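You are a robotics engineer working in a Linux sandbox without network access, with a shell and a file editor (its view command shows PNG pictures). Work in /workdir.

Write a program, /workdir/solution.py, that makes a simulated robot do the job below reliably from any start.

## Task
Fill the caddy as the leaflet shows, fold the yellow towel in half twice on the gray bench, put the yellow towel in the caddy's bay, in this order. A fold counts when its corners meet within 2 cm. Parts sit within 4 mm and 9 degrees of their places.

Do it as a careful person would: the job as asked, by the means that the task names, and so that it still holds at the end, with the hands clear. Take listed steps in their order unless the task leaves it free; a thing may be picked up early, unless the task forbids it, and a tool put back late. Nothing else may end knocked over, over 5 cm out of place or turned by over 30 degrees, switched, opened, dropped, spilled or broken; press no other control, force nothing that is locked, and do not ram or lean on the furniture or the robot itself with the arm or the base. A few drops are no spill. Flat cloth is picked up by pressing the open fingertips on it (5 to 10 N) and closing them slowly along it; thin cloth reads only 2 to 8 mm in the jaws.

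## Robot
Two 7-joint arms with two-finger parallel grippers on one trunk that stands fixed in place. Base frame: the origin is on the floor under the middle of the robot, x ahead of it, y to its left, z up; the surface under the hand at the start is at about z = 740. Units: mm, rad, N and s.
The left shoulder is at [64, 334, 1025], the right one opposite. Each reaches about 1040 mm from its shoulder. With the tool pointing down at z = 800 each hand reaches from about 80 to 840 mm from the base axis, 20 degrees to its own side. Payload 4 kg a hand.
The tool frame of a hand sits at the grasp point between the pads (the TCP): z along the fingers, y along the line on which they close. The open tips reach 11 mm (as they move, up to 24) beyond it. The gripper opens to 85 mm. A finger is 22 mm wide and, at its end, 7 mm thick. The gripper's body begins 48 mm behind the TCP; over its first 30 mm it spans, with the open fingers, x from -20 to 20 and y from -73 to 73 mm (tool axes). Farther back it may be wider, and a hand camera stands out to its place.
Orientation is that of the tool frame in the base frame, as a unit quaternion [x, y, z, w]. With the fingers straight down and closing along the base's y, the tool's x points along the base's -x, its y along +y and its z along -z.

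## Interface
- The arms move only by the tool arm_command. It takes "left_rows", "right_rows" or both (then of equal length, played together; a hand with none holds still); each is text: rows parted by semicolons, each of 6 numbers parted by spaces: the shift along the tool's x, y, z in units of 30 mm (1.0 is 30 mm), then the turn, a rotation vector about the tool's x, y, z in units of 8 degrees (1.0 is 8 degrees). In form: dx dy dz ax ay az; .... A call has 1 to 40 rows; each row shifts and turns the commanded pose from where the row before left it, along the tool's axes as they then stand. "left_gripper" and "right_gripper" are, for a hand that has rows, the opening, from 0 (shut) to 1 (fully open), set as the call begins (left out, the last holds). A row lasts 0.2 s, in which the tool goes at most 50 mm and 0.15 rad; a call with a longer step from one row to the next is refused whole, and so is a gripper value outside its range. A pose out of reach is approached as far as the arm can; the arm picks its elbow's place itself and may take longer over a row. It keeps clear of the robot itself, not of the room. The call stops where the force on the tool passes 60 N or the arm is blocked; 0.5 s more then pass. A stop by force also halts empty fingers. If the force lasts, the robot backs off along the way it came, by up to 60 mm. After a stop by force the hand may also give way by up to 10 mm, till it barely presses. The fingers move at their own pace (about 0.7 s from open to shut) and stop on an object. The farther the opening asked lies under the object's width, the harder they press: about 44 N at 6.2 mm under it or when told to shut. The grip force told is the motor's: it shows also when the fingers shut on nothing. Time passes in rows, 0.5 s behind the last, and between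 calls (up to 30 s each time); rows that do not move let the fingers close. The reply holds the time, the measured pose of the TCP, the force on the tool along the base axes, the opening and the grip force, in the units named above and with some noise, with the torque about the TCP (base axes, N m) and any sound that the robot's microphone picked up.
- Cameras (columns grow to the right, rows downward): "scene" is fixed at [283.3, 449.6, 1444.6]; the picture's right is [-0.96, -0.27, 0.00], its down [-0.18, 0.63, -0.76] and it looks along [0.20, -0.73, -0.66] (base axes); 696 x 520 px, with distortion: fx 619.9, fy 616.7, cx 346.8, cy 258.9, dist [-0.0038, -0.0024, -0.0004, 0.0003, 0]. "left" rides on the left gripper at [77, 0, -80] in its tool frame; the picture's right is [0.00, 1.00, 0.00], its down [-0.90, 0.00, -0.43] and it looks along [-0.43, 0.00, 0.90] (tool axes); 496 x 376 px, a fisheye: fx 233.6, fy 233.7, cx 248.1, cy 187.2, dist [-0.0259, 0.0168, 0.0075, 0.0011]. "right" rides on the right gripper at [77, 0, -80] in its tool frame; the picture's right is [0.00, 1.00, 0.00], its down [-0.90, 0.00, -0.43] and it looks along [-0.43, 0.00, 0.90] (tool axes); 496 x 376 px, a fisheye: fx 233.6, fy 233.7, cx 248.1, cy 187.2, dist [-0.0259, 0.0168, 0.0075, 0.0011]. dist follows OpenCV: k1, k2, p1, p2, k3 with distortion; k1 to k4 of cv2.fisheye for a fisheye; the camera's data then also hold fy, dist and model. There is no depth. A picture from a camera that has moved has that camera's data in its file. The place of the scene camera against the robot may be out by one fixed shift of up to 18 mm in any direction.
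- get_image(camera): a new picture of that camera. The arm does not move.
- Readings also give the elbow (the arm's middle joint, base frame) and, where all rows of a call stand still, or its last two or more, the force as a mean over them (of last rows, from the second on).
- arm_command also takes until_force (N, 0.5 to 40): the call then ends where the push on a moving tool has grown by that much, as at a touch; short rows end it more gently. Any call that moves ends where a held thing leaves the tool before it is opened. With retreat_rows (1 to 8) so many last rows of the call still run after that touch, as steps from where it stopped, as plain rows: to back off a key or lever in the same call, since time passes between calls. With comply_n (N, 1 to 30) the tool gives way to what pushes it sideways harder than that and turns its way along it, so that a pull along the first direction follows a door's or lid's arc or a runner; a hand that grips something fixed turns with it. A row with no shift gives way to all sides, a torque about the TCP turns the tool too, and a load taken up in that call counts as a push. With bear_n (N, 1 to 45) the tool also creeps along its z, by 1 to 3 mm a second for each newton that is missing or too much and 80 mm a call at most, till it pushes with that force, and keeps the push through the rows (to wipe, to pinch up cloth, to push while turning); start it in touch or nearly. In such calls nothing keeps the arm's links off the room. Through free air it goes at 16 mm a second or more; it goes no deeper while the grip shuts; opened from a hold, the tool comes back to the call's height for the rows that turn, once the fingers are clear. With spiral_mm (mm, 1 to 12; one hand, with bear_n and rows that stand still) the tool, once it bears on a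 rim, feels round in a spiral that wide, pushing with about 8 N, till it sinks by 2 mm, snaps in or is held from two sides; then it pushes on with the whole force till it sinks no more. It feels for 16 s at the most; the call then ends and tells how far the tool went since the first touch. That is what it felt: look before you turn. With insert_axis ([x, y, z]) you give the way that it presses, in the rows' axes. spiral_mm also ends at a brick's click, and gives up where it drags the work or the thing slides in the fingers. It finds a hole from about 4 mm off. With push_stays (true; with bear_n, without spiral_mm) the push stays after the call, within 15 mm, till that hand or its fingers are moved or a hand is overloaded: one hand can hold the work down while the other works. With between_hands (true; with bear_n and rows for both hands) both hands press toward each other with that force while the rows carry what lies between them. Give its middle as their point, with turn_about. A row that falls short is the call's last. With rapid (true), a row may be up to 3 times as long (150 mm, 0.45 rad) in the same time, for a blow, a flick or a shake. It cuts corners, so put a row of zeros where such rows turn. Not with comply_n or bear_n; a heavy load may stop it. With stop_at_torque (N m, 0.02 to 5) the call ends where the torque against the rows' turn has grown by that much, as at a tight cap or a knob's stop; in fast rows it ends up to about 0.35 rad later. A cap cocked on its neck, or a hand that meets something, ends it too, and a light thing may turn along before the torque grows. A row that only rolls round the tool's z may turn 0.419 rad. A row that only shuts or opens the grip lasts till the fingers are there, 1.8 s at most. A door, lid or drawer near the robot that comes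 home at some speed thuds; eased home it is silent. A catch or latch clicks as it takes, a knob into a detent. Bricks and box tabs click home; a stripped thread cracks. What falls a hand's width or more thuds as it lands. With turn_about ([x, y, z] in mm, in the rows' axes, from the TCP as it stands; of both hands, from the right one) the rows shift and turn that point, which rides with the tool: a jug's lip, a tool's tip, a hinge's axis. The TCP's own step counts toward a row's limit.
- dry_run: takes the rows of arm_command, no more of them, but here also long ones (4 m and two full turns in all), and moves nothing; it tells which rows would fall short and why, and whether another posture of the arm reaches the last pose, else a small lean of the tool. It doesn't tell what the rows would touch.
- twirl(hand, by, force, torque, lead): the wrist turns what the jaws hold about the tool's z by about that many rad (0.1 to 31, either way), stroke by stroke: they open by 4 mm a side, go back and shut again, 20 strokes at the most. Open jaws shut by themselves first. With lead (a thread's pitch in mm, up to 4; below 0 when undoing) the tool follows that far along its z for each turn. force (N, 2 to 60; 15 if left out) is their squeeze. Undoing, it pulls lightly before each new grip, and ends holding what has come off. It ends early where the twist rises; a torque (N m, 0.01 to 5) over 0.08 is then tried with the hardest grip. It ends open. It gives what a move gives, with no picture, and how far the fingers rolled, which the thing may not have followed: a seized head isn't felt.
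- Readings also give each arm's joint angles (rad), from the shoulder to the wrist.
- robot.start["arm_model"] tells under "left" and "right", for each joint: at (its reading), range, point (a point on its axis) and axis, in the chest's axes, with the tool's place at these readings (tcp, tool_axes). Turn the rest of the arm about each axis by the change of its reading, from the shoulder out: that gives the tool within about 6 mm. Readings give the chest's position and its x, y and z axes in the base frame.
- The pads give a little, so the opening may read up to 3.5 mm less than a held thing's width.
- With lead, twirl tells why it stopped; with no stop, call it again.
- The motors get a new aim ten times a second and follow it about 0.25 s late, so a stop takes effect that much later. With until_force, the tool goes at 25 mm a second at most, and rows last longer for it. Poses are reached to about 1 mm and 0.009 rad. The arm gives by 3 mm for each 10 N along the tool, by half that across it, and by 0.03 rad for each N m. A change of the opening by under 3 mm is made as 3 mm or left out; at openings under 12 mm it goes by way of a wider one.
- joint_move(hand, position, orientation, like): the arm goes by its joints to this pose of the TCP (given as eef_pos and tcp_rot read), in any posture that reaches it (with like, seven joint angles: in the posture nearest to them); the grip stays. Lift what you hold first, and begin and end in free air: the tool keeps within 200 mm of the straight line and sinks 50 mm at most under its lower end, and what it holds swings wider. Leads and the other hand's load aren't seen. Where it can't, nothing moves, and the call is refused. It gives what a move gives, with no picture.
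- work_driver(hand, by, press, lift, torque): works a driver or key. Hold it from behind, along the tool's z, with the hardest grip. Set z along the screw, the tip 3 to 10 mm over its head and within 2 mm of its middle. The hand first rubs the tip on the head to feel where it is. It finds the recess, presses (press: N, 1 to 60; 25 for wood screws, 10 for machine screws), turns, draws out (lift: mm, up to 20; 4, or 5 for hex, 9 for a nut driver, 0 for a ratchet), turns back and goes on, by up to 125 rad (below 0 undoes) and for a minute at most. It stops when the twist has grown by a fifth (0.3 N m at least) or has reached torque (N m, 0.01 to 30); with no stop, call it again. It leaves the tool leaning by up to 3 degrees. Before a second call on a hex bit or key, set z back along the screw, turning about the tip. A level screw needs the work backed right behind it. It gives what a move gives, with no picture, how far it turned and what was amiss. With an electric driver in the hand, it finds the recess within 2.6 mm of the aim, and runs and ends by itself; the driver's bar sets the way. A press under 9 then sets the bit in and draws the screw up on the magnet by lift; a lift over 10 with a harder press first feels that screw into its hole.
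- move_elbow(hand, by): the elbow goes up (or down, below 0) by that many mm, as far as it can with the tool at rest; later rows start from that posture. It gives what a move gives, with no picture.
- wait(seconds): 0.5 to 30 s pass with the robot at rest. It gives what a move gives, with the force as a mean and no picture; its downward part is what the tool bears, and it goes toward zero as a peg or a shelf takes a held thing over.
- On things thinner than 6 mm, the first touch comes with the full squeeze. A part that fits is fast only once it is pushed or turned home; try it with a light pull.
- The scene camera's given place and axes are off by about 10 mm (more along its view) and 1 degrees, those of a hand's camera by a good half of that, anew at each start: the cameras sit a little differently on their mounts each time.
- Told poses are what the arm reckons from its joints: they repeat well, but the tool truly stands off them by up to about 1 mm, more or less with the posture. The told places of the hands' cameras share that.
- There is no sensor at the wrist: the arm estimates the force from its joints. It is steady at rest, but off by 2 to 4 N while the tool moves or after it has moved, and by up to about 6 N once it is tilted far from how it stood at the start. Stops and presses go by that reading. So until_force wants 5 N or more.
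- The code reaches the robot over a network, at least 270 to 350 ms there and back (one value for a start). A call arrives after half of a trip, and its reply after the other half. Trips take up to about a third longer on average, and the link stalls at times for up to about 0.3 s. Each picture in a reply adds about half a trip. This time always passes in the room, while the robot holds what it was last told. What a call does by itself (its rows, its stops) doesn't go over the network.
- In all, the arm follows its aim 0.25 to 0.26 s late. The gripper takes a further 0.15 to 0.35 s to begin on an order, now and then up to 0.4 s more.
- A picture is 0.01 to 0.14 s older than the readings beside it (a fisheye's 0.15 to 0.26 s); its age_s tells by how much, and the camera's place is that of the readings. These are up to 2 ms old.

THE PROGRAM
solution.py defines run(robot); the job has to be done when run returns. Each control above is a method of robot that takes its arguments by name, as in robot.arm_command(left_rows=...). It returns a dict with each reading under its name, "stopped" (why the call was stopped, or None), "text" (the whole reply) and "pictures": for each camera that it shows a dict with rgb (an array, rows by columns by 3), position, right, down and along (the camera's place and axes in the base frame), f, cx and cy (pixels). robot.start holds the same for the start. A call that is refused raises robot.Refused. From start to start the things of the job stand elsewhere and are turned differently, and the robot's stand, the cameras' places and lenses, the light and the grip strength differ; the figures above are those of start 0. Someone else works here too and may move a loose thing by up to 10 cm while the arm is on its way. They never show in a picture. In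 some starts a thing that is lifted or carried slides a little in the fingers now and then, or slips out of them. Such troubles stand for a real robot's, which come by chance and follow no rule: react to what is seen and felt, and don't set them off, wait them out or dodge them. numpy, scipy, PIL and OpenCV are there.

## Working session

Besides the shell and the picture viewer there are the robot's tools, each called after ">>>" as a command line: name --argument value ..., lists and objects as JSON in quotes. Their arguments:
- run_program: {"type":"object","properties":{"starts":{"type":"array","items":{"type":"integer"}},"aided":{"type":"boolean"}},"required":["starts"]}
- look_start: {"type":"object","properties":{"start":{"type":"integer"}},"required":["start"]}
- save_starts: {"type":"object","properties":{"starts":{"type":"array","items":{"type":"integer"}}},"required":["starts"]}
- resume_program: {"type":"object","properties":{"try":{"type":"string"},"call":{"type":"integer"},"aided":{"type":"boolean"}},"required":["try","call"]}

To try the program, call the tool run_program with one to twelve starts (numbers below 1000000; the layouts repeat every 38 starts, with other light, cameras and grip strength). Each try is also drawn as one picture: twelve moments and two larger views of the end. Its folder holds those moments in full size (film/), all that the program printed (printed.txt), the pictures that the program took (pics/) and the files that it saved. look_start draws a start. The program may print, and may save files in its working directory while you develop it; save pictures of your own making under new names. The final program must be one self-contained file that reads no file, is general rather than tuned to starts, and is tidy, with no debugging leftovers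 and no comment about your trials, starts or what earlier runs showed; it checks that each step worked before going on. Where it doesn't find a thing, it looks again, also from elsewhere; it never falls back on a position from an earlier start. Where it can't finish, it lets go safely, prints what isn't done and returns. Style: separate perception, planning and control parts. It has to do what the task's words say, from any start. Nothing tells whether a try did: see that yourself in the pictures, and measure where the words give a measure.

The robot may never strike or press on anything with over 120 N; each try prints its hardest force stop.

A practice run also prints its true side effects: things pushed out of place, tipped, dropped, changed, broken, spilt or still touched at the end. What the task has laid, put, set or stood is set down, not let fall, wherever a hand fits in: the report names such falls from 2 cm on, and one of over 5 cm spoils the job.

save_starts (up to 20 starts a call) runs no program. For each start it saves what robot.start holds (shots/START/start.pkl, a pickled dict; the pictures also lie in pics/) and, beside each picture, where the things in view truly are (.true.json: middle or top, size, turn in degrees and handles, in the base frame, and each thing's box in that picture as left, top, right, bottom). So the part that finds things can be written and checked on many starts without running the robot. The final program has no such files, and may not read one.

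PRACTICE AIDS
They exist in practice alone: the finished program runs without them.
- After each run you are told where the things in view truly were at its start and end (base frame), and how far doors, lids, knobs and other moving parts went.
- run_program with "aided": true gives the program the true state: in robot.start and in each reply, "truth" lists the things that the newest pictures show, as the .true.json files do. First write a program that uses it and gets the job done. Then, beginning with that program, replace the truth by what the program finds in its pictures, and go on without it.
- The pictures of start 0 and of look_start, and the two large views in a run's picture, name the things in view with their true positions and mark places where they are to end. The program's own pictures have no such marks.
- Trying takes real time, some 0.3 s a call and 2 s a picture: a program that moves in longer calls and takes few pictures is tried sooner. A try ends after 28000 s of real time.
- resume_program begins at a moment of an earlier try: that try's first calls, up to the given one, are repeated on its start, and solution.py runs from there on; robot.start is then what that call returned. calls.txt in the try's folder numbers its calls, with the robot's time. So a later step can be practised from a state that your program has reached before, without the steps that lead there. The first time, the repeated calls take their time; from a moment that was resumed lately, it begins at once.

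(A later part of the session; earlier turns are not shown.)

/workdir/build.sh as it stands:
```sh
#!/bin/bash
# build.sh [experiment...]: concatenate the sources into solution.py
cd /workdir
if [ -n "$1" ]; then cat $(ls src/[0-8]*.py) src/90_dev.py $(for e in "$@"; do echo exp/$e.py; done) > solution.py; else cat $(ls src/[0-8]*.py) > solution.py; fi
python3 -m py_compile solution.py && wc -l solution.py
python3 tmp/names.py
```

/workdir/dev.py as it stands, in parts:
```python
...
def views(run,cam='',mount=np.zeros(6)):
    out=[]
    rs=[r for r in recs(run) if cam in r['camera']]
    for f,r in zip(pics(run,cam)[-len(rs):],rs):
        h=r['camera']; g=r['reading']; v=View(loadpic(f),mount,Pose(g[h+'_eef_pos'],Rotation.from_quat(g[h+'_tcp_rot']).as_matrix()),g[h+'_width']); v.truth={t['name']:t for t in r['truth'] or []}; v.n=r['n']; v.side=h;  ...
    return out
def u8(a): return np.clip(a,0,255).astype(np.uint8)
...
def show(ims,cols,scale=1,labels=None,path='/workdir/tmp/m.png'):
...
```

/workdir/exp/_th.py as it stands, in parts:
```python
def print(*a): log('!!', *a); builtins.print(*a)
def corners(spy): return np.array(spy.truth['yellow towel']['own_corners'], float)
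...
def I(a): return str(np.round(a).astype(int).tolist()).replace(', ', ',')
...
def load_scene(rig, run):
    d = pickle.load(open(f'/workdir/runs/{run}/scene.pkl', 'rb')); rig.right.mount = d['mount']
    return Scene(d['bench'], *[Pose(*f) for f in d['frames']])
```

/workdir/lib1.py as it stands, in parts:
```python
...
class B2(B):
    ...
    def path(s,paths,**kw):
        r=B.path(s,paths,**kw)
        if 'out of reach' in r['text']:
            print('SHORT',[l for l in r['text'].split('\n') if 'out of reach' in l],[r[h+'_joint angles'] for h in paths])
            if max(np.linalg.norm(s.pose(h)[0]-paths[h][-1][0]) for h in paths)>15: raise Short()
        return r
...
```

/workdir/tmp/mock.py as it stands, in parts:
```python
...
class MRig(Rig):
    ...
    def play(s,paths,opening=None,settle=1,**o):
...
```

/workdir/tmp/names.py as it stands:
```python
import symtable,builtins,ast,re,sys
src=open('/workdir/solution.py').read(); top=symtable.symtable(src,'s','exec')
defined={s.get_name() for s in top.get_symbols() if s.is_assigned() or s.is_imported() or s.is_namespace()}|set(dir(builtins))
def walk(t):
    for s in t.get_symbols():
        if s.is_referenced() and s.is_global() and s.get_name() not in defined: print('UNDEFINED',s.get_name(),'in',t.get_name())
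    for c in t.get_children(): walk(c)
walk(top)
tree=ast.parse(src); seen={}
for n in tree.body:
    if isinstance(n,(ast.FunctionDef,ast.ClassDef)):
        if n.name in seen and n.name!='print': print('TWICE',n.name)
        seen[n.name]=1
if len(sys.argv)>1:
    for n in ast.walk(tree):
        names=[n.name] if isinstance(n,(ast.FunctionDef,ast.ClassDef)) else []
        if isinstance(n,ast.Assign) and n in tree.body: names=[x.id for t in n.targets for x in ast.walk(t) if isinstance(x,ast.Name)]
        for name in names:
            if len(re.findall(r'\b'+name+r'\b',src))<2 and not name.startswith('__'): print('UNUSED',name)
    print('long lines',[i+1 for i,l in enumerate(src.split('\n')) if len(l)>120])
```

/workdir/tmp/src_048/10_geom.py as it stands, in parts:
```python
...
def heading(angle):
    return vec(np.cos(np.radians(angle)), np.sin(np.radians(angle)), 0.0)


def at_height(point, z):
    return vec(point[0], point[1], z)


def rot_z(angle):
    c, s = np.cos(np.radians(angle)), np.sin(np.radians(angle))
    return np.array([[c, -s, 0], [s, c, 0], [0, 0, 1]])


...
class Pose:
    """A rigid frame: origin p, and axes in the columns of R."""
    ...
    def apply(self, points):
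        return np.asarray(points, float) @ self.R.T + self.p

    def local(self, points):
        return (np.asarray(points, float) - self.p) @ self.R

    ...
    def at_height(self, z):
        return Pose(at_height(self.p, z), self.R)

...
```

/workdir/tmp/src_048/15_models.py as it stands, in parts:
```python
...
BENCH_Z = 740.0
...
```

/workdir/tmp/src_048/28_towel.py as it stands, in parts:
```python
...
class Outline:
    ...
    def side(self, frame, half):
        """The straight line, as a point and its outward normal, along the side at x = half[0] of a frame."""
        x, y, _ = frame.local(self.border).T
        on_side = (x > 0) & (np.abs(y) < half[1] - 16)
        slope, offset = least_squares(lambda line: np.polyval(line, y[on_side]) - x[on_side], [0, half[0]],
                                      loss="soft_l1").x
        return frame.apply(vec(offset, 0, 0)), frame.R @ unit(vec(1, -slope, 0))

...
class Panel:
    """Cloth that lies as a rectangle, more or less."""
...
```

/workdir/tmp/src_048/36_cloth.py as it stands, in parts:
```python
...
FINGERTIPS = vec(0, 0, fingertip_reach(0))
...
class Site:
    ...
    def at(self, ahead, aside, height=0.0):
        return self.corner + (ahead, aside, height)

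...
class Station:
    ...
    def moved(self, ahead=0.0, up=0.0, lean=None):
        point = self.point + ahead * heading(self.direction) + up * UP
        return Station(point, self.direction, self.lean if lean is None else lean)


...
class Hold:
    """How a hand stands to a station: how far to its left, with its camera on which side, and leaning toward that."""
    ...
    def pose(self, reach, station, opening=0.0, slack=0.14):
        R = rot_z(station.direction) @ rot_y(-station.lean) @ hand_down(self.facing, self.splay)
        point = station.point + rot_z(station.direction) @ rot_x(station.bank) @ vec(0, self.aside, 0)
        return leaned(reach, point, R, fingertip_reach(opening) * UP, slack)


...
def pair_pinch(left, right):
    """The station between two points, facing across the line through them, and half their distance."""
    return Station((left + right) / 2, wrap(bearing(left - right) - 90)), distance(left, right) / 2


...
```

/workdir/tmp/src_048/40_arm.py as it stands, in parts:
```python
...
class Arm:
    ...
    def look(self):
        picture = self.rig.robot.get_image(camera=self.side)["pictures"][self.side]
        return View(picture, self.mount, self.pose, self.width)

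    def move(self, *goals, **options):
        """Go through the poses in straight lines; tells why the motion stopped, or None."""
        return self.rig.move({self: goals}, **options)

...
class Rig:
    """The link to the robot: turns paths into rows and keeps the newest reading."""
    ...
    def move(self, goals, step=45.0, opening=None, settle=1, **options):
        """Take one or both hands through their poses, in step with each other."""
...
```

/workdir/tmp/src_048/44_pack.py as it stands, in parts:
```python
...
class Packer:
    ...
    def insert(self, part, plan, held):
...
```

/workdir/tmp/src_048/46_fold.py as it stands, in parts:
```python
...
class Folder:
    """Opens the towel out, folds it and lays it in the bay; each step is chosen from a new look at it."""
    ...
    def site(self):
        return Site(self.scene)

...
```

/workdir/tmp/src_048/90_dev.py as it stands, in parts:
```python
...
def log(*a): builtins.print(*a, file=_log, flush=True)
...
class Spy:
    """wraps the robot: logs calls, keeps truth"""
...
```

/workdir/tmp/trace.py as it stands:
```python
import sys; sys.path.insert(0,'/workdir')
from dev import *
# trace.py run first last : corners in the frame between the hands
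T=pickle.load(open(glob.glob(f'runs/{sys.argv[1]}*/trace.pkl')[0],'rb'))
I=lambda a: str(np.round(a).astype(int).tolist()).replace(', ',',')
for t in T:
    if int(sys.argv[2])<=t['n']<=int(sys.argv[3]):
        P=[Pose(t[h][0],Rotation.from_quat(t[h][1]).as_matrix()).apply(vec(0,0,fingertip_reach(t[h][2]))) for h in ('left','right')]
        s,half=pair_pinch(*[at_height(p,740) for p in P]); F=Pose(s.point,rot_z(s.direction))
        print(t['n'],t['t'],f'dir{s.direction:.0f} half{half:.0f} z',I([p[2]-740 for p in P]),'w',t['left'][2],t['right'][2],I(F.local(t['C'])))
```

```bash
cd /workdir && for r in 041_start8 042_start7 043_start8 044_start7 046_start29 047_start13 047_start22 047_start29 048_start21 048_start10 048_start20 048_start33; do grep "STEP fold_" runs/$r/log.txt | while read a b name n t; do n=${n#\#}; echo "== $r $name"; python3 tmp/trace.py $r $((n+2)) $((n+16)) | awk '{print}' | python3 -c "
import sys,re
L=sys.stdin.read().strip().split('\n'); last=None
for l in L:
    m=re.match(r'(\d+) \S+ (dir\S+) (half\S+) z \[(-?\d+),(-?\d+)\] w (\S+) (\S+) (.*)',l)
    if not m: continue
    z=max(int(m[4]),int(m[5])); w=(float(m[6]),float(m[7]))
    if max(w)<20 or z<12:
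        if last is None and max(w)<20: print(prev)
        if max(w)<20: print(l); last=l
    if last and min(w)>15: break
    prev=l
"; done; done 2>&1 | cut -c1-150
```

```text
== 041_start8 fold_sheet
7 478.8 dir-4 half142 z [2,1] w 50.4 50.4 [[-144,-157,7],[149,-149,1],[134,152,25],[-145,158,2]]
8 481.8 dir-4 half140 z [5,2] w 2.9 7.6 [[-122,-157,7],[130,-149,1],[109,165,17],[-120,158,2]]
9 487.2 dir-61 half142 z [177,175] w 2.5 3.2 [[7,-157,56],[9,-158,53],[26,150,50],[-18,156,55]]
10 491.6 dir-62 half142 z [10,12] w 2.5 3.2 [[-119,-149,21],[-105,-154,13],[-115,161,1],[-117,161,2]]
11 493.8 dir-62 half142 z [10,12] w 16.3 16.3 [[-121,-150,20],[-106,-154,12],[-117,160,1],[-119,160,2]]
== 041_start8 fold_strip
20 517.3 dir25 half53 z [3,3] w 70.9 71.6 [[-156,64,17],[-158,48,12],[154,70,1],[155,71,3]]
21 523.3 dir26 half51 z [3,3] w 4.0 5.1 [[-124,68,10],[-128,55,5],[124,66,1],[124,66,3]]
22 525.3 dir26 half51 z [3,3] w 4.0 5.1 [[-125,68,10],[-129,55,5],[123,67,1],[124,67,3]]
23 526.9 dir26 half51 z [3,3] w 4.0 3.6 [[-125,68,10],[-129,54,5],[123,68,1],[124,68,3]]
24 531.7 dir1 half54 z [188,186] w 4.0 3.6 [[-25,74,67],[-21,57,54],[-15,67,60],[10,73,63]]
25 535.4 dir-0 half55 z [13,12] w 4.0 3.6 [[-125,74,14],[-134,57,10],[-123,71,2],[-100,74,1]]
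26 537.7 dir-1 half54 z [13,12] w 16.0 15.6 [[-126,75,14],[-134,57,10],[-124,72,2],[-100,75,1]]
== 042_start7 fold_sheet
20 245.6 dir6 half133 z [2,1] w 50.0 50.7 [[-156,147,4],[-146,-146,1],[152,-151,5],[160,142,1]]
21 251.6 dir6 half132 z [2,1] w 2.9 2.5 [[-140,147,4],[-128,-147,1],[140,-150,2],[140,145,1]]
22 253.5 dir6 half132 z [2,1] w 3.6 2.5 [[-141,147,4],[-128,-147,1],[140,-150,2],[141,145,1]]
23 255.0 dir6 half132 z [2,1] w 2.5 2.5 [[-141,147,4],[-128,-147,1],[140,-150,2],[141,145,1]]
24 260.4 dir-62 half132 z [187,186] w 2.5 2.5 [[-34,143,48],[2,-142,57],[5,-148,45],[17,145,46]]
25 264.1 dir-62 half132 z [12,12] w 2.5 2.5 [[-144,147,4],[-132,-148,1],[-111,-153,1],[-108,144,1]]
26 265.5 dir-62 half132 z [12,12] w 16.3 16.3 [[-143,147,4],[-132,-148,1],[-110,-153,1],[-107,144,1]]
== 042_start7 fold_strip
35 288.6 dir28 half64 z [3,2] w 71.2 71.2 [[149,81,4],[-147,71,1],[-151,50,1],[146,46,1]]
36 294.6 dir28 half62 z [3,2] w 4.0 4.0 [[115,84,4],[-114,70,1],[-120,50,1],[116,48,1]]
37 299.5 dir-0 half65 z [179,176] w 4.0 4.0 [[14,81,61],[-9,66,70],[-1,58,58],[-15,58,60]]
38 303.1 dir-0 half65 z [14,11] w 3.6 4.0 [[-98,84,1],[-110,71,13],[-112,64,1],[-102,78,14]]
39 304.8 dir-0 half67 z [13,11] w 15.6 16.0 [[-98,83,1],[-111,67,14],[-112,64,4],[-103,74,16]]
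== 043_start8 fold_sheet
7 478.9 dir-4 half142 z [2,1] w 50.4 50.7 [[-144,-157,7],[149,-149,1],[134,152,25],[-145,158,2]]
8 484.9 dir-4 half141 z [2,3] w 2.9 7.6 [[-122,-155,7],[124,-151,1],[121,162,19],[-118,161,2]]
9 486.9 dir-4 half141 z [2,3] w 4.0 7.6 [[-122,-155,7],[124,-151,1],[122,162,18],[-118,161,2]]
10 488.3 dir-4 half141 z [2,3] w 2.5 7.6 [[-122,-155,7],[124,-151,1],[121,161,18],[-118,161,2]]
11 493.0 dir-62 half141 z [154,152] w 2.5 2.5 [[7,-156,31],[9,-153,19],[35,154,30],[-4,158,36]]
12 496.6 dir-62 half142 z [13,12] w 2.5 2.5 [[-119,-155,9],[-125,-156,6],[-124,161,1],[-118,160,4]]
13 498.1 dir-62 half142 z [12,12] w 15.6 16.3 [[-119,-154,9],[-126,-156,6],[-124,161,1],[-118,160,4]]
== 043_start8 fold_strip
22 521.8 dir26 half57 z [3,3] w 71.6 72.0 [[-159,62,9],[-160,68,6],[156,76,1],[156,70,4]]
23 525.5 dir27 half55 z [3,2] w 4.4 4.0 [[-124,69,7],[-126,71,6],[124,76,1],[122,71,4]]
24 530.1 dir-0 half58 z [154,152] w 4.4 4.0 [[-38,71,37],[-35,73,37],[-13,76,29],[6,74,33]]
25 533.6 dir1 half58 z [12,11] w 4.4 4.0 [[-126,70,13],[-123,74,9],[-122,76,4],[-113,77,1]]
26 535.1 dir1 half59 z [11,11] w 15.6 16.0 [[-127,70,13],[-124,74,9],[-124,76,3],[-114,77,1]]
== 044_start7 fold_sheet
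20 245.6 dir5 half133 z [2,1] w 50.4 50.7 [[-154,148,3],[-148,-147,1],[154,-150,9],[161,135,1]]
21 251.6 dir5 half132 z [4,1] w 2.9 3.2 [[-127,151,4],[-130,-145,1],[138,-148,11],[136,142,1]]
22 253.5 dir5 half132 z [4,1] w 2.9 4.0 [[-127,151,4],[-129,-144,1],[138,-147,11],[136,142,1]]
23 255.0 dir5 half133 z [4,1] w 2.9 2.5 [[-127,151,4],[-128,-144,1],[138,-147,11],[136,142,1]]
24 260.0 dir-62 half133 z [163,162] w 2.9 2.5 [[-33,148,38],[7,-136,35],[14,-141,20],[23,147,36]]
25 263.8 dir-62 half134 z [12,11] w 2.9 2.5 [[-127,155,4],[-138,-139,3],[-135,-142,5],[-114,152,1]]
26 265.2 dir-62 half134 z [12,11] w 16.0 16.3 [[-127,155,4],[-138,-139,3],[-135,-142,5],[-114,152,1]]
== 046_start29 fold_sheet
84 206.8 dir-1 half132 z [1,2] w 50.5 50.5 [[152,-144,1],[152,135,12],[-157,144,1],[-155,-152,1]]
85 212.8 dir-1 half131 z [1,1] w 3.2 3.5 [[138,-148,1],[134,138,12],[-138,148,1],[-139,-150,1]]
86 215.1 dir-1 half131 z [1,2] w 4.9 4.9 [[138,-147,1],[137,136,12],[-142,147,1],[-141,-150,1]]
87 216.6 dir-1 half131 z [1,2] w 2.3 2.3 [[139,-147,1],[135,137,12],[-140,147,1],[-139,-151,1]]
88 221.4 dir-62 half133 z [164,165] w 2.3 2.3 [[12,-146,24],[21,136,32],[6,147,24],[5,-148,23]]
89 225.1 dir-62 half131 z [12,12] w 2.3 2.3 [[-140,-147,1],[-123,129,1],[-141,149,4],[-143,-149,2]]
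90 226.7 dir-62 half131 z [11,12] w 16.5 16.5 [[-139,-147,1],[-123,129,1],[-141,149,4],[-143,-149,2]]
== 046_start29 fold_strip
99 249.7 dir28 half66 z [2,3] w 70.5 71.3 [[-147,78,1],[129,62,1],[148,80,4],[-148,82,2]]
100 255.7 dir29 half64 z [1,3] w 11.3 3.5 [[-118,79,1],[102,59,1],[121,76,5],[-119,82,2]]
101 260.1 dir0 half67 z [143,143] w 4.9 3.5 [[-15,63,9],[-15,66,29],[-3,81,25],[-14,78,27]]
102 263.3 dir0 half67 z [11,11] w 4.9 3.5 [[-132,66,7],[-112,73,12],[-109,85,1],[-116,84,12]]
103 264.9 dir0 half67 z [10,11] w 15.7 15.7 [[-131,66,7],[-111,72,12],[-108,84,1],[-114,83,13]]
== 047_start13 fold_sheet
172 434.6 dir-0 half132 z [1,1] w 50.3 50.3 [[-153,-146,6],[-148,143,1],[147,144,11],[146,-126,10]]
173 440.8 dir-1 half132 z [2,1] w 4.8 5.1 [[-136,-148,4],[-130,144,1],[138,151,6],[129,-132,12]]
174 442.7 dir-1 half132 z [2,1] w 5.1 4.4 [[-137,-146,5],[-131,142,1],[139,150,6],[130,-131,12]]
175 444.1 dir-0 half132 z [2,1] w 2.4 2.4 [[-138,-146,5],[-131,142,1],[138,151,6],[130,-131,12]]
176 453.1 dir-62 half133 z [8,7] w 2.4 2.4 [[-140,-144,19],[-135,144,1],[-132,153,7],[-131,-129,8]]
177 454.6 dir-62 half134 z [8,7] w 15.6 15.6 [[-140,-144,19],[-135,144,1],[-132,153,7],[-130,-129,8]]
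== 047_start13 fold_strip
186 478.1 dir28 half65 z [2,2] w 71.7 72.1 [[-145,80,19],[143,77,1],[152,75,7],[-130,70,8]]
187 481.8 dir29 half63 z [2,2] w 4.1 6.5 [[-110,79,23],[113,74,2],[134,69,6],[-101,69,9]]
189 489.7 dir29 half63 z [2,4] w 4.1 6.1 [[-110,79,23],[112,74,2],[135,69,6],[-101,69,9]]
190 490.9 dir29 half63 z [2,2] w 4.1 6.5 [[-110,78,23],[112,75,2],[135,70,6],[-102,68,9]]
191 492.5 dir29 half63 z [2,3] w 4.1 6.5 [[-110,78,23],[112,75,2],[135,70,6],[-102,68,9]]
192 493.5 dir29 half63 z [2,2] w 4.1 6.5 [[-110,78,23],[113,75,2],[135,69,6],[-102,68,9]]
193 495.1 dir29 half63 z [2,3] w 4.1 6.5 [[-110,78,23],[113,75,2],[135,69,6],[-102,68,9]]
194 496.1 dir29 half63 z [2,2] w 4.1 6.5 [[-110,78,23],[113,75,2],[135,69,6],[-102,68,9]]
195 503.6 dir-1 half66 z [9,5] w 4.1 6.8 [[-113,83,24],[-104,82,9],[-145,55,1],[-109,74,5]]
196 505.5 dir-1 half67 z [7,6] w 16.0 16.0 [[-114,83,23],[-104,81,9],[-146,54,1],[-110,73,5]]
== 047_start22 fold_sheet
175 439.9 dir4 half143 z [1,1] w 49.6 50.3 [[-141,-155,11],[145,-155,13],[147,156,5],[-136,148,13]]
176 446.0 dir4 half142 z [1,1] w 3.0 3.0 [[-123,-159,10],[127,-158,13],[130,158,4],[-120,148,13]]
177 448.0 dir4 half142 z [1,2] w 3.0 3.7 [[-124,-158,10],[127,-158,13],[130,158,4],[-120,148,13]]
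178 449.4 dir4 half142 z [1,1] w 3.0 2.2 [[-124,-158,10],[126,-158,13],[130,158,4],[-120,148,13]]
179 458.7 dir-62 half144 z [9,9] w 3.0 2.2 [[-125,-154,18],[-125,-155,1],[-130,155,1],[-123,151,14]]
180 460.1 dir-62 half144 z [9,8] w 15.5 16.3 [[-125,-154,18],[-125,-155,1],[-130,154,1],[-122,152,14]]
== 047_start22 fold_strip
189 483.9 dir30 half60 z [2,3] w 69.9 70.7 [[-148,71,19],[-150,72,1],[159,68,1],[155,61,14]]
190 487.5 dir30 half59 z [2,2] w 4.8 3.3 [[-119,68,20],[-121,72,1],[125,69,1],[121,61,15]]
191 495.3 dir-0 half60 z [7,6] w 4.4 3.3 [[-124,68,22],[-129,69,7],[-125,72,5],[-110,60,1]]
192 496.9 dir-0 half62 z [6,7] w 15.5 16.3 [[-124,67,22],[-129,67,7],[-125,71,6],[-110,58,1]]
== 047_start29 fold_sheet
170 407.4 dir0 half133 z [1,1] w 49.9 50.5 [[-156,148,1],[-157,-143,6],[155,-150,5],[160,144,1]]
171 413.4 dir0 half133 z [1,1] w 2.9 2.9 [[-136,151,1],[-138,-143,6],[137,-151,1],[141,144,1]]
172 415.3 dir0 half133 z [1,2] w 4.1 4.1 [[-137,151,1],[-138,-142,6],[137,-152,1],[142,144,1]]
173 416.8 dir0 half133 z [1,1] w 2.3 2.3 [[-137,151,1],[-138,-142,6],[137,-152,1],[142,144,1]]
174 425.8 dir-62 half134 z [8,7] w 2.3 2.3 [[-140,151,3],[-143,-141,6],[-135,-152,1],[-140,143,1]]
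175 427.2 dir-62 half134 z [8,8] w 16.5 15.7 [[-140,149,3],[-140,-143,6],[-132,-154,1],[-140,141,1]]
== 047_start29 fold_strip
184 450.2 dir28 half65 z [2,3] w 71.3 71.3 [[152,81,3],[-140,83,6],[-151,75,1],[144,81,1]]
185 453.8 dir29 half64 z [1,3] w 3.5 3.2 [[120,80,3],[-112,80,7],[-126,74,1],[115,79,1]]
186 461.2 dir0 half66 z [7,5] w 4.1 3.5 [[-110,84,1],[-111,81,11],[-134,69,1],[-116,79,1]]
187 463.5 dir1 half67 z [9,5] w 15.9 15.9 [[-109,86,1],[-112,82,10],[-132,72,1],[-114,81,1]]
== 048_start21 fold_sheet
90 227.0 dir7 half134 z [1,2] w 50.4 50.4 [[161,-150,1],[159,143,11],[-153,142,10],[-156,-148,4]]
91 233.0 dir7 half133 z [2,2] w 2.4 2.4 [[143,-154,1],[149,141,12],[-127,148,8],[-138,-145,4]]
92 239.5 dir-62 half135 z [179,176] w 2.4 2.4 [[10,-158,32],[11,136,23],[-29,152,56],[-1,-138,35]]
93 243.4 dir-62 half132 z [10,11] w 2.4 2.4 [[-139,-159,9],[-158,136,1],[-125,151,13],[-143,-140,7]]
94 244.9 dir-62 half133 z [10,10] w 16.4 15.7 [[-139,-159,9],[-157,136,1],[-124,151,13],[-144,-140,7]]
== 048_start21 fold_sheet
163 413.0 dir5 half144 z [1,2] w 50.0 50.4 [[-139,156,6],[150,157,1],[149,-154,1],[-147,-158,1]]
164 419.0 dir5 half143 z [1,1] w 3.1 2.8 [[-127,151,6],[132,158,1],[126,-160,1],[-124,-163,1]]
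165 421.0 dir5 half143 z [2,2] w 3.8 3.5 [[-127,151,6],[132,158,1],[126,-159,1],[-125,-163,1]]
166 422.4 dir5 half143 z [1,2] w 2.4 2.4 [[-127,151,6],[132,157,1],[126,-159,1],[-125,-163,1]]
167 428.8 dir-62 half144 z [166,165] w 2.4 2.4 [[-29,160,41],[11,157,37],[6,-153,32],[-13,-154,38]]
168 432.3 dir-62 half145 z [11,12] w 2.4 2.4 [[-131,158,9],[-125,160,4],[-131,-151,1],[-133,-157,2]]
169 433.8 dir-62 half144 z [11,12] w 16.4 16.4 [[-131,158,9],[-126,159,4],[-130,-151,1],[-133,-158,2]]
== 048_start21 fold_strip
178 457.2 dir27 half61 z [2,3] w 70.7 70.7 [[157,75,9],[158,69,4],[-152,70,1],[-158,71,2]]
179 463.3 dir28 half58 z [2,3] w 3.5 3.8 [[123,74,9],[130,68,6],[-121,75,1],[-124,77,3]]
181 469.9 dir0 half61 z [168,167] w 3.5 3.8 [[19,77,44],[10,57,26],[-10,74,46],[-15,77,49]]
183 473.9 dir-0 half61 z [11,11] w 3.5 3.8 [[-115,79,1],[-141,58,3],[-125,74,4],[-125,77,5]]
184 475.4 dir0 half61 z [7,6] w 3.8 3.8 [[-118,79,1],[-143,58,4],[-126,73,5],[-126,76,6]]
186 478.1 dir0 half62 z [7,7] w 16.1 16.1 [[-118,77,1],[-143,56,3],[-126,72,5],[-127,74,6]]
== 048_start10 fold_sheet
233 540.4 dir1 half133 z [2,2] w 50.8 50.4 [[-155,-147,1],[-155,149,1],[155,144,14],[160,-143,9]]
234 546.4 dir1 half133 z [2,2] w 4.4 4.4 [[-136,-147,1],[-136,150,1],[136,150,13],[140,-143,9]]
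235 548.3 dir1 half133 z [2,2] w 4.8 4.8 [[-137,-146,1],[-138,149,1],[136,150,14],[141,-143,9]]
236 549.7 dir1 half133 z [2,2] w 2.3 2.3 [[-137,-146,1],[-138,149,1],[136,149,14],[140,-143,9]]
237 556.1 dir-62 half134 z [178,176] w 2.3 2.3 [[1,-147,44],[-4,146,43],[9,145,42],[8,-143,35]]
238 559.9 dir-62 half133 z [12,11] w 2.3 2.3 [[-140,-148,1],[-141,149,2],[-140,147,1],[-137,-147,1]]
239 561.5 dir-62 half133 z [11,11] w 16.3 16.3 [[-140,-148,1],[-141,148,2],[-140,147,1],[-137,-147,1]]
== 048_start10 fold_strip
248 584.0 dir28 half65 z [3,3] w 85.6 85.6 [[-145,80,1],[152,81,2],[150,80,1],[-143,77,1]]
249 588.0 dir28 half64 z [3,3] w 11.3 4.8 [[-105,78,1],[115,82,2],[114,81,1],[-104,75,1]]
250 589.3 dir28 half64 z [4,3] w 19.1 4.8 [[-111,74,1],[115,82,2],[113,81,1],[-109,72,1]]
251 591.5 dir28 half64 z [5,3] w 10.8 4.8 [[-108,76,1],[114,82,2],[113,81,1],[-107,73,1]]
252 592.7 dir28 half64 z [2,3] w 11.3 4.8 [[-108,76,1],[113,82,2],[113,81,1],[-107,72,1]]
254 598.7 dir0 half67 z [149,147] w 10.8 4.4 [[-10,74,50],[4,72,26],[-13,72,26],[-5,69,51]]
256 602.6 dir-1 half66 z [12,11] w 10.8 4.4 [[-106,73,11],[-108,75,9],[-121,67,18],[-103,67,8]]
257 604.1 dir-0 half66 z [9,8] w 10.8 4.4 [[-105,74,12],[-107,76,10],[-119,70,20],[-102,69,9]]
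259 610.3 dir-0 half66 z [9,8] w 16.1 15.6 [[-105,75,11],[-107,77,10],[-120,71,19],[-102,70,9]]
== 048_start20 fold_sheet
92 216.9 dir3 half134 z [1,2] w 50.4 50.0 [[158,149,3],[165,-142,1],[-153,-146,1],[-150,151,1]]
93 222.9 dir4 half134 z [1,1] w 10.4 2.8 [[138,151,3],[144,-143,1],[-139,-142,1],[-130,153,1]]
94 224.3 dir4 half134 z [3,1] w 18.4 2.8 [[137,151,3],[144,-142,1],[-139,-143,1],[-130,152,1]]
95 226.2 dir4 half134 z [3,1] w 9.2 2.8 [[137,151,3],[144,-142,1],[-139,-143,1],[-129,154,1]]
96 227.4 dir4 half134 z [1,1] w 9.2 2.8 [[137,151,3],[144,-142,1],[-139,-143,1],[-128,154,1]]
97 229.3 dir4 half134 z [1,2] w 9.2 3.6 [[137,151,3],[144,-142,1],[-139,-143,1],[-128,154,1]]
98 230.9 dir4 half134 z [1,2] w 9.2 2.4 [[137,151,3],[144,-143,1],[-138,-143,1],[-128,154,1]]
99 237.4 dir-62 half135 z [178,177] w 2.8 2.4 [[15,147,35],[9,-142,33],[-1,-141,41],[-7,155,57]]
100 241.2 dir-62 half135 z [11,11] w 2.8 2.4 [[-130,152,6],[-143,-138,2],[-142,-139,4],[-119,158,2]]
101 242.7 dir-62 half135 z [11,11] w 15.9 16.4 [[-130,152,6],[-142,-139,2],[-142,-139,4],[-119,158,2]]
== 048_start20 fold_strip
110 265.9 dir26 half64 z [2,3] w 55.2 55.5 [[148,82,5],[-143,83,2],[-143,83,4],[154,70,2]]
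111 271.9 dir26 half62 z [2,3] w 10.8 3.2 [[131,81,5],[-122,78,2],[-121,79,4],[134,71,3]]
112 273.8 dir25 half63 z [4,3] w 18.0 3.2 [[129,83,5],[-125,76,2],[-124,77,4],[132,72,3]]
113 276.2 dir25 half63 z [4,3] w 9.6 3.2 [[130,82,5],[-125,76,2],[-121,78,3],[133,72,3]]
114 277.4 dir26 half63 z [2,3] w 10.0 3.2 [[131,81,5],[-124,77,2],[-121,79,3],[134,71,3]]
116 283.8 dir1 half65 z [167,167] w 9.6 2.8 [[14,27,1],[-32,-45,1],[2,73,50],[11,70,30]]
118 287.7 dir-0 half65 z [11,11] w 9.6 3.2 [[-129,12,1],[-171,-25,1],[-120,77,3],[-128,76,3]]
119 289.1 dir0 half65 z [7,8] w 9.6 3.2 [[-136,11,1],[-172,-24,1],[-120,79,2],[-131,75,4]]
121 291.0 dir-0 half65 z [7,8] w 15.6 16.4 [[-135,11,1],[-171,-24,1],[-119,79,2],[-130,76,4]]
== 048_start33 fold_sheet
149 348.4 dir-15 half142 z [2,1] w 50.3 50.7 [[-134,155,3],[156,149,1],[146,-153,1],[-134,-150,19]]
150 354.4 dir-15 half141 z [1,1] w 6.8 2.4 [[-112,156,2],[136,153,1],[124,-163,1],[-107,-151,19]]
151 355.8 dir-15 half141 z [3,1] w 18.0 2.4 [[-117,149,3],[137,152,1],[123,-163,1],[-106,-152,20]]
152 357.6 dir-15 half140 z [3,1] w 2.4 2.4 [[-115,152,3],[134,153,1],[123,-163,1],[-106,-152,20]]
153 358.8 dir-15 half140 z [2,1] w 2.4 2.4 [[-115,152,3],[134,152,1],[123,-163,1],[-106,-152,20]]
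154 364.4 dir-61 half141 z [166,166] w 2.4 2.4 [[-8,153,51],[-4,147,21],[2,-164,37],[-12,-156,58]]
155 368.0 dir-62 half142 z [12,12] w 2.4 2.4 [[-108,157,5],[-134,152,7],[-124,-163,4],[-107,-151,19]]
156 369.4 dir-62 half142 z [12,12] w 16.3 16.3 [[-108,157,5],[-134,151,7],[-125,-163,4],[-109,-151,17]]
== 048_start33 fold_strip
165 392.2 dir28 half61 z [3,3] w 85.7 85.7 [[163,52,5],[158,77,7],[-155,71,4],[-144,54,17]]
166 396.1 dir28 half59 z [2,2] w 4.4 3.1 [[124,55,6],[120,81,7],[-120,70,4],[-104,56,16]]
168 402.1 dir0 half62 z [160,157] w 4.4 3.1 [[14,57,35],[6,73,34],[-6,63,37],[-15,58,60]]
170 406.0 dir0 half62 z [11,13] w 4.4 3.1 [[-116,53,1],[-122,72,1],[-125,63,8],[-105,58,19]]
171 407.4 dir1 half62 z [7,9] w 4.4 3.1 [[-118,52,1],[-124,70,1],[-126,62,8],[-105,58,19]]
173 409.3 dir1 half62 z [7,8] w 16.3 16.0 [[-118,52,1],[-124,70,1],[-126,62,8],[-106,56,20]]
== 048_start33 fold_sheet
257 608.0 dir-1 half143 z [2,1] w 50.7 50.7 [[148,156,9],[-142,157,1],[-143,-155,1],[148,-152,2]]
258 614.0 dir-1 half142 z [1,1] w 2.7 8.2 [[116,164,8],[-115,162,1],[-120,-154,1],[128,-146,2]]
259 615.4 dir-1 half142 z [1,4] w 2.7 18.0 [[117,165,9],[-114,162,1],[-124,-147,1],[130,-144,2]]
260 617.2 dir-1 half142 z [1,3] w 2.7 3.1 [[117,165,9],[-115,160,1],[-116,-154,1],[128,-145,2]]
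261 618.4 dir-1 half142 z [1,3] w 2.7 2.7 [[116,165,9],[-116,160,1],[-114,-153,1],[129,-145,2]]
262 624.6 dir-62 half143 z [167,168] w 2.7 2.7 [[22,154,38],[6,154,49],[-17,-158,56],[9,-154,36]]
263 628.1 dir-62 half143 z [11,12] w 2.7 2.7 [[-95,161,1],[-114,156,1],[-112,-154,5],[-109,-145,1]]
264 629.5 dir-62 half142 z [11,11] w 15.6 16.0 [[-95,160,1],[-113,157,1],[-113,-153,7],[-109,-144,1]]
== 048_start33 fold_strip
274 654.6 dir29 half53 z [3,2] w 70.7 71.7 [[162,44,1],[159,63,1],[-148,69,5],[-139,65,1]]
275 660.6 dir30 half51 z [7,2] w 7.5 5.1 [[141,33,1],[130,59,1],[-125,65,4],[-114,62,1]]
276 662.0 dir30 half52 z [6,2] w 18.4 5.1 [[143,29,1],[132,57,1],[-127,62,5],[-116,60,1]]
277 663.7 dir30 half52 z [5,2] w 5.1 5.1 [[143,29,1],[129,59,1],[-126,64,4],[-115,61,1]]
278 664.9 dir31 half51 z [6,2] w 5.1 5.1 [[144,29,1],[129,60,1],[-126,66,5],[-114,62,1]]
279 666.3 dir31 half51 z [6,3] w 5.1 5.1 [[144,29,1],[128,60,1],[-125,66,5],[-114,62,1]]
280 672.1 dir31 half51 z [6,2] w 5.1 5.1 [[144,29,1],[128,60,1],[-125,66,5],[-114,62,1]]
281 673.5 dir31 half51 z [6,3] w 5.1 5.1 [[144,29,1],[128,60,1],[-125,66,5],[-114,62,1]]
282 674.9 dir30 half52 z [6,2] w 5.1 3.7 [[144,29,1],[128,61,1],[-125,65,5],[-114,62,1]]
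284 681.2 dir-0 half53 z [171,167] w 4.8 3.7 [[-11,27,11],[-3,59,41],[-27,70,54],[-16,70,54]]
```

```bash
cd /workdir && cat > tmp/zf.py <<'E'
import sys; sys.path.insert(0,'/workdir')
from dev import *
# zf.py cols halfwidth scale run:n,n ... : zoom on the fingertips
ims=[];L=[];hw=int(sys.argv[2]);sc=float(sys.argv[3])
for a in sys.argv[4:]:
    run,ns=a.split(':',1); run=glob.glob(f'runs/{run}*')[0][5:]; V=views(run)
    V=eval('V['+ns+']') if ':' in ns else [v for v in V if v.n in eval(ns+',')]
    for v in V:
        im=v.rgb[165:315,248-hw:248+hw].astype(np.float32); im=255*(im/255)**0.8
        ims.append(u8(cv2.resize(im,None,fx=sc,fy=sc,interpolation=cv2.INTER_CUBIC))); L.append(f'{run[:3]}_{run[9:]} {v.side[0]}{v.n}')
show(ims,int(sys.argv[1]),1,L)
E
python3 tmp/zf.py 5 48 3.8 048_start21:180 048_start10:253 048_start20:115 048_start33:167,283 048_start21:182 048_start10:255 048_start20:117 048_start33:169,285
```

```text
(no output)
```

View /workdir/tmp/m.png

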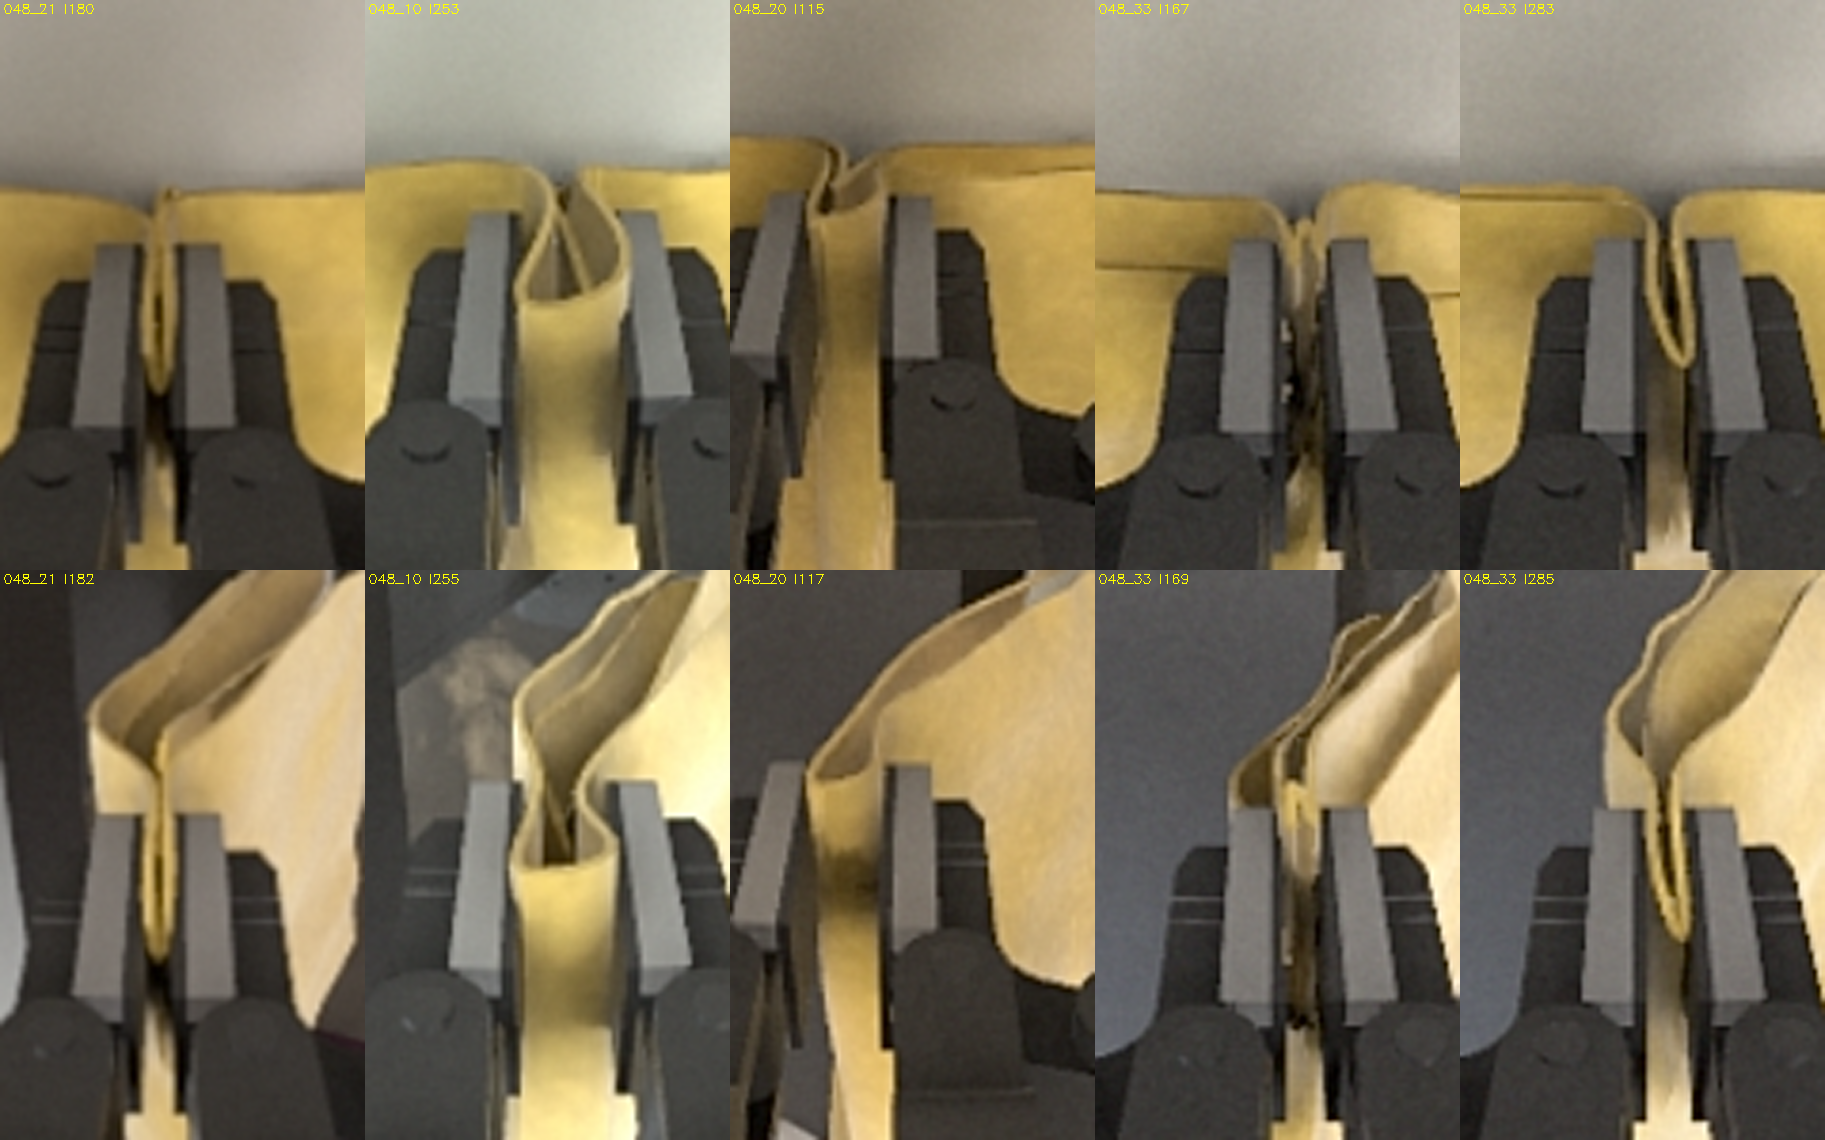

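```bash
cd /workdir && cat exp/tr.py exp/_par.py; sed -n 84,92p runs/048_start20/calls.txt; sed -n '/#8[3-8] /p' runs/048_start20/log.txt | cut -c1-220; grep -n "def fingertip_reach" -A6 src/*.py; head -5 runs/044_start7/calls.txt; ls -la --time-style=full-iso runs/04[1-4]*/log.txt runs/04[1-4]*/solution.py
```

```text
def run(robot):
    spy = Spy(robot); rig = Rig(spy); towel_hook(spy, STEPS, spy.last['time'] + 300)
    try:
        scene = load_scene(rig, f'{FROM}_start{START}'); folder = Folder(rig, scene); folder.place = folder.site.at(170, 170); folder.folds = FOLDS
        folder.fold_and_stow(); print('DONE', spread(spy), I(scene.caddy.local(corners(spy))))
    except (Trouble, Enough) as t: print('FAILED', t)
FROM, STEPS, FOLDS = '038', 3, 0
84 199.7 s arm_command
85 202.5 s arm_command
86 204.9 s arm_command
87 205.3 s get_image
88 207.8 s arm_command
89 210.3 s arm_command
90 211.5 s arm_command
91 214.3 s arm_command
92 216.9 s arm_command
  #83 arm_c t196.6 r571 l[593.9 234.1 774.7] F[ 1.4  1.3 -0.5] w27.6/0 q[-0.1  1.5  0.1  0.8 -1.8] r[593.  -46.6 774.7] F[ 1.5 -0.3  1. ] w27.6/0 q[-0.3  1.2  0.3  1.   0.9] {'left_gripper': 0.33, 'right_gripper': 0.33} 
  #84 arm_c t199.7 r579 l[638.9 239.  856.3] F[ 1.9 -0.5 -0.7] w27.6/0 q[-0.1  1.2  0.1  1.1 -1.8] r[638.9 -54.3 855.4] F[1.  1.2 0.4] w27.6/0 q[-0.3  0.9  0.2  1.3  1. ]  
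  #85 arm_c t202.5 r582 l[ 399.5  432.4 1014. ] F[ 1.8 -0.2  0.1] w27.6/0 q[-0.2  1.8  0.   1.2 -0.8]  
  #86 arm_c t204.9 r585 r[ 448.4   31.5 1047.4] F[ 0.3 -1.6  1.1] w84.8/0 q[-0.4  1.3  0.1  1.3  0.6] {'right_gripper': 1.0} 
#87 img right
!!   panel#87 f0 m0.58 [495,74] 4 L [312.3 310.1] W [294.4 294.5] stray [2,2,3,5] blunt [1,2,2,4] C [[157,149,3],[162,-142,1],[-156,-147,1],[-158,149,1]] [291,296,315,318]
!! STEP fold_sheet #87 t204.9
  #88 arm_c t207.8 r589 r[500.  -60.8 860.5] F[-0.3 -0.1  1.3] w49.6/0 q[-0.3  1.5  0.2  1.   0.9] {'right_gripper': 0.59} 
src/15_models.py:132:def fingertip_reach(opening):
src/15_models.py-133-    """How far the fingertips stand beyond the TCP."""
src/15_models.py-134-    return float(np.sqrt(57.15 ** 2 - (opening / 2 - 5.5) ** 2) - 32.8)
src/15_models.py-135-
src/15_models.py-136-
src/15_models.py-137-def hand_boxes(opening):
src/15_models.py-138-    """The hand as boxes (x0, x1, y0, y1, z0, z1) in the tool frame; the two pads come first."""
1 5.5 s arm_command
2 11.6 s arm_command
3 11.9 s get_image
4 14.6 s arm_command
5 14.9 s get_image
-rw-r--r-- 1 agent agent   6524 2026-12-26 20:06:43.833705041 +0000 runs/041_start8/log.txt
-rw-r--r-- 1 agent agent 126648 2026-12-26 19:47:01.380304140 +0000 runs/041_start8/solution.py
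-rw-r--r-- 1 agent agent   7387 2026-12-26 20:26:24.853754854 +0000 runs/042_start7/log.txt
-rw-r--r-- 1 agent agent 126648 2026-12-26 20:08:49.522784015 +0000 runs/042_start7/solution.py
-rw-r--r-- 1 agent agent   6528 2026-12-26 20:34:18.929774850 +0000 runs/043_start8/log.txt
-rw-r--r-- 1 agent agent 126655 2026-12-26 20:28:23.408131123 +0000 runs/043_start8/solution.py
-rw-r--r-- 1 agent agent  10061 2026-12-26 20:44:40.457801065 +0000 runs/044_start7/log.txt
-rw-r--r-- 1 agent agent 126655 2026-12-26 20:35:12.400025297 +0000 runs/044_start7/solution.py
```

```bash
cd /workdir && cat > exp/q.py <<'E'
def run(robot):
    lines = open('/workdir/tmp/queue.txt').read().strip().split('\n'); open('/workdir/tmp/queue.txt', 'w').write('\n'.join(lines[1:]))
    spy = Spy(robot); rig = Rig(spy); L, R = rig.left, rig.right
    F = Folder(rig, load_scene(rig, f'048_start{START}')); F.place = F.site.at(170, 170)
    def out(*a): log('!!', *a); builtins.print(*a, file=open('/workdir/tmp/results.txt', 'a'))
    out('==', os.getcwd().split('/')[-1], lines[0])
    def rel(tag, direction, pics=''):
        mid = (L.pose.apply(FINGERTIPS) + R.pose.apply(FINGERTIPS)) / 2
        out(f'   {tag}#{spy.n} z{mid[2] - BENCH_Z:.0f} w{L.width}/{R.width}', I(Pose(at_height(mid, BENCH_Z), rot_z(direction)).local(corners(spy))))
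        for c in pics: (L if c == 'l' else R).look()
    def hover(holds, station, opening):
        F.rig.move({arm: [hold.pose(arm.reach, station.moved(up=45), opening)] for arm, hold in holds.items()}, 48, opening, 0)
    def gather(poses, opening, force, steps=(), pics=''):
        rig.move({arm: [pose] for arm, pose in poses.items()}, until_force=force + 3)
        rig.play({arm: [arm.aim] * 6 for arm in poses}, settle=0, bear_n=force)
        for w in steps:
            rig.play({arm: [arm.aim] for arm in poses}, w, 0, bear_n=force)
            for c in pics: (L if c == 'l' else R).look()
        rig.play({arm: [arm.aim] for arm in poses}, 0, bear_n=force)
    try: exec(open('/workdir/exp/q_trials.py').read() + '\n' + lines[0], {**globals(), **locals()})
    except Trouble as t: out('TROUBLE', t)
    out(f'   t{spy.last["time"] - robot.start["time"]:.0f} r{time.time() - spy.t0:.0f}')
E
cat > exp/q_trials.py <<'E'
def true_frame(direction):
    C = corners(spy); C[:, 2] = BENCH_Z; m = C.mean(axis=0); loc = Pose(m, rot_z(direction)).local(C)
    pick = lambda sx, sy: C[(loc[:, :2] @ (sx, sy)).argmax()]
    return Panel(np.array([pick(1, 1), pick(-1, 1), pick(-1, -1), pick(1, -1)]), None, None)
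def p1(op, ol, orr, force=7, inset=13, steps=(), pics=''):
    R.look(); P = true_frame(5); c = P.corners; d = P.direction
    across = heading(d + 90)
    st, half = pair_pinch((c[0] + c[1]) / 2 + ol * heading(d) - inset * across, (c[2] + c[3]) / 2 + orr * heading(d) + inset * across)
    holds = {L: Hold(half, 90), R: Hold(-half, 90)}
    hover(holds, st, op)
    gather({a: h.pose(a.reach, st.moved(up=8), op, 0.05) for a, h in holds.items()}, op, force, steps, pics)
    rel('pinch', st.direction, 'l')
    rig.move({a: [h.pose(a.reach, st.moved(up=175))] for a, h in holds.items()}, 28, settle=4)
    rel('hang', st.direction)
E
cat > tmp/queue.txt <<'E'
p1(38, 0, 3)
p1(38, 6, 8)
p1(30, 0, 3)
p1(30, 6, 8)
p1(46, 0, 3)
p1(46, 6, 8)
p1(85, 0, 3)
p1(85, 6, 8)
p1(74, 0, 3)
p1(74, 6, 8)
E
rm -f tmp/results.txt; ./build.sh _th q
```

```text
2866 solution.py
TWICE run
```

>>> resume_program --try "048_start20" --call 87 --aided true

```text
start 20: the program ran to its end; ended at 223 s after 7 calls; force stops 0; side effects: tk towel is still touched; picture: runs/049_start20/film.png
truly, at the start (base frame, mm): green caddy middle [454.0, -315.0, 755.0], turned -78.0 degrees; bamboo rib middle [493.0, -580.0, 776.0], turned -90.0 degrees; blue rib middle [536.0, -580.0, 776.0], turned -90.0 degrees; red rib middle [450.0, -580.0, 776.0], turned -90.0 degrees; slip jar middle [343.0, -708.0, 765.0], turned -147.0 degrees; texture roller middle [453.0, -701.0, 750.0], turned 0.0 degrees; round stamp middle [603.0, -609.0, 766.0], turned 127.0 degrees; square stamp middle [457.0, -757.0, 766.0], turned 46.0 degrees; slip brush middle [260.0, -540.0, 819.0], turned -90.0 degrees; yellow towel middle [486.0, -85.0, 759.0], its own corners [[446.0, -88.0, 741.0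], [412.0, -11.0, 768.0], [545.0, -75.0, 741.0], [538.0, -183.0, 741.0]], 22% lying open; gray bench top [585.0, -270.0, 740.0], turned -90.0 degrees; caddy's bay top [507.0, -304.0, 746.0], turned -78.0 degrees; drying board middle [395.0, -580.0, 754.0], turned -90.0 degrees; throwing kit leaflet middle [781.0, -279.0, 873.0], turned -86.0 degrees
truly, at the end (base frame, mm): green caddy middle [454.0, -315.0, 755.0], turned -78.0 degrees; bamboo rib middle [493.0, -580.0, 776.0], turned -90.0 degrees; blue rib middle [536.0, -580.0, 776.0], turned -90.0 degrees; red rib middle [450.0, -580.0, 776.0], turned -90.0 degrees; texture roller middle [453.0, -701.0, 750.0], turned 0.0 degrees; round stamp middle [603.0, -609.0, 766.0], turned 127.0 degrees; yellow towel middle [497.0, 74.0, 843.0], its own corners [[493.0, 222.0, 770.0], [520.0, -67.0, 768.0], [513.0, -73.0, 769.0], [477.0, 222.0, 768.0]], 8% lying open; gray bench top [585.0, -270.0, 740.0], turned -90.0 degrees; caddy's bay top [507.0, -304.0, 746.0], turned -78.0 degrees; throwing kit leaflet middle [781.0, -279.0, 873.0], turned -86.0 degrees
```

```bash
cd /workdir; cat tmp/results.txt
```

```text
== 049_start20 p1(38, 0, 3)
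   pinch#5 z2 w2.4/2.8 [[140,146,3],[140,-147,1],[-144,-148,1],[-140,151,1]]
   hang#7 z172 w2.4/2.8 [[12,146,30],[12,-144,28],[4,-149,29],[-2,148,28]]
   t17 r55
```

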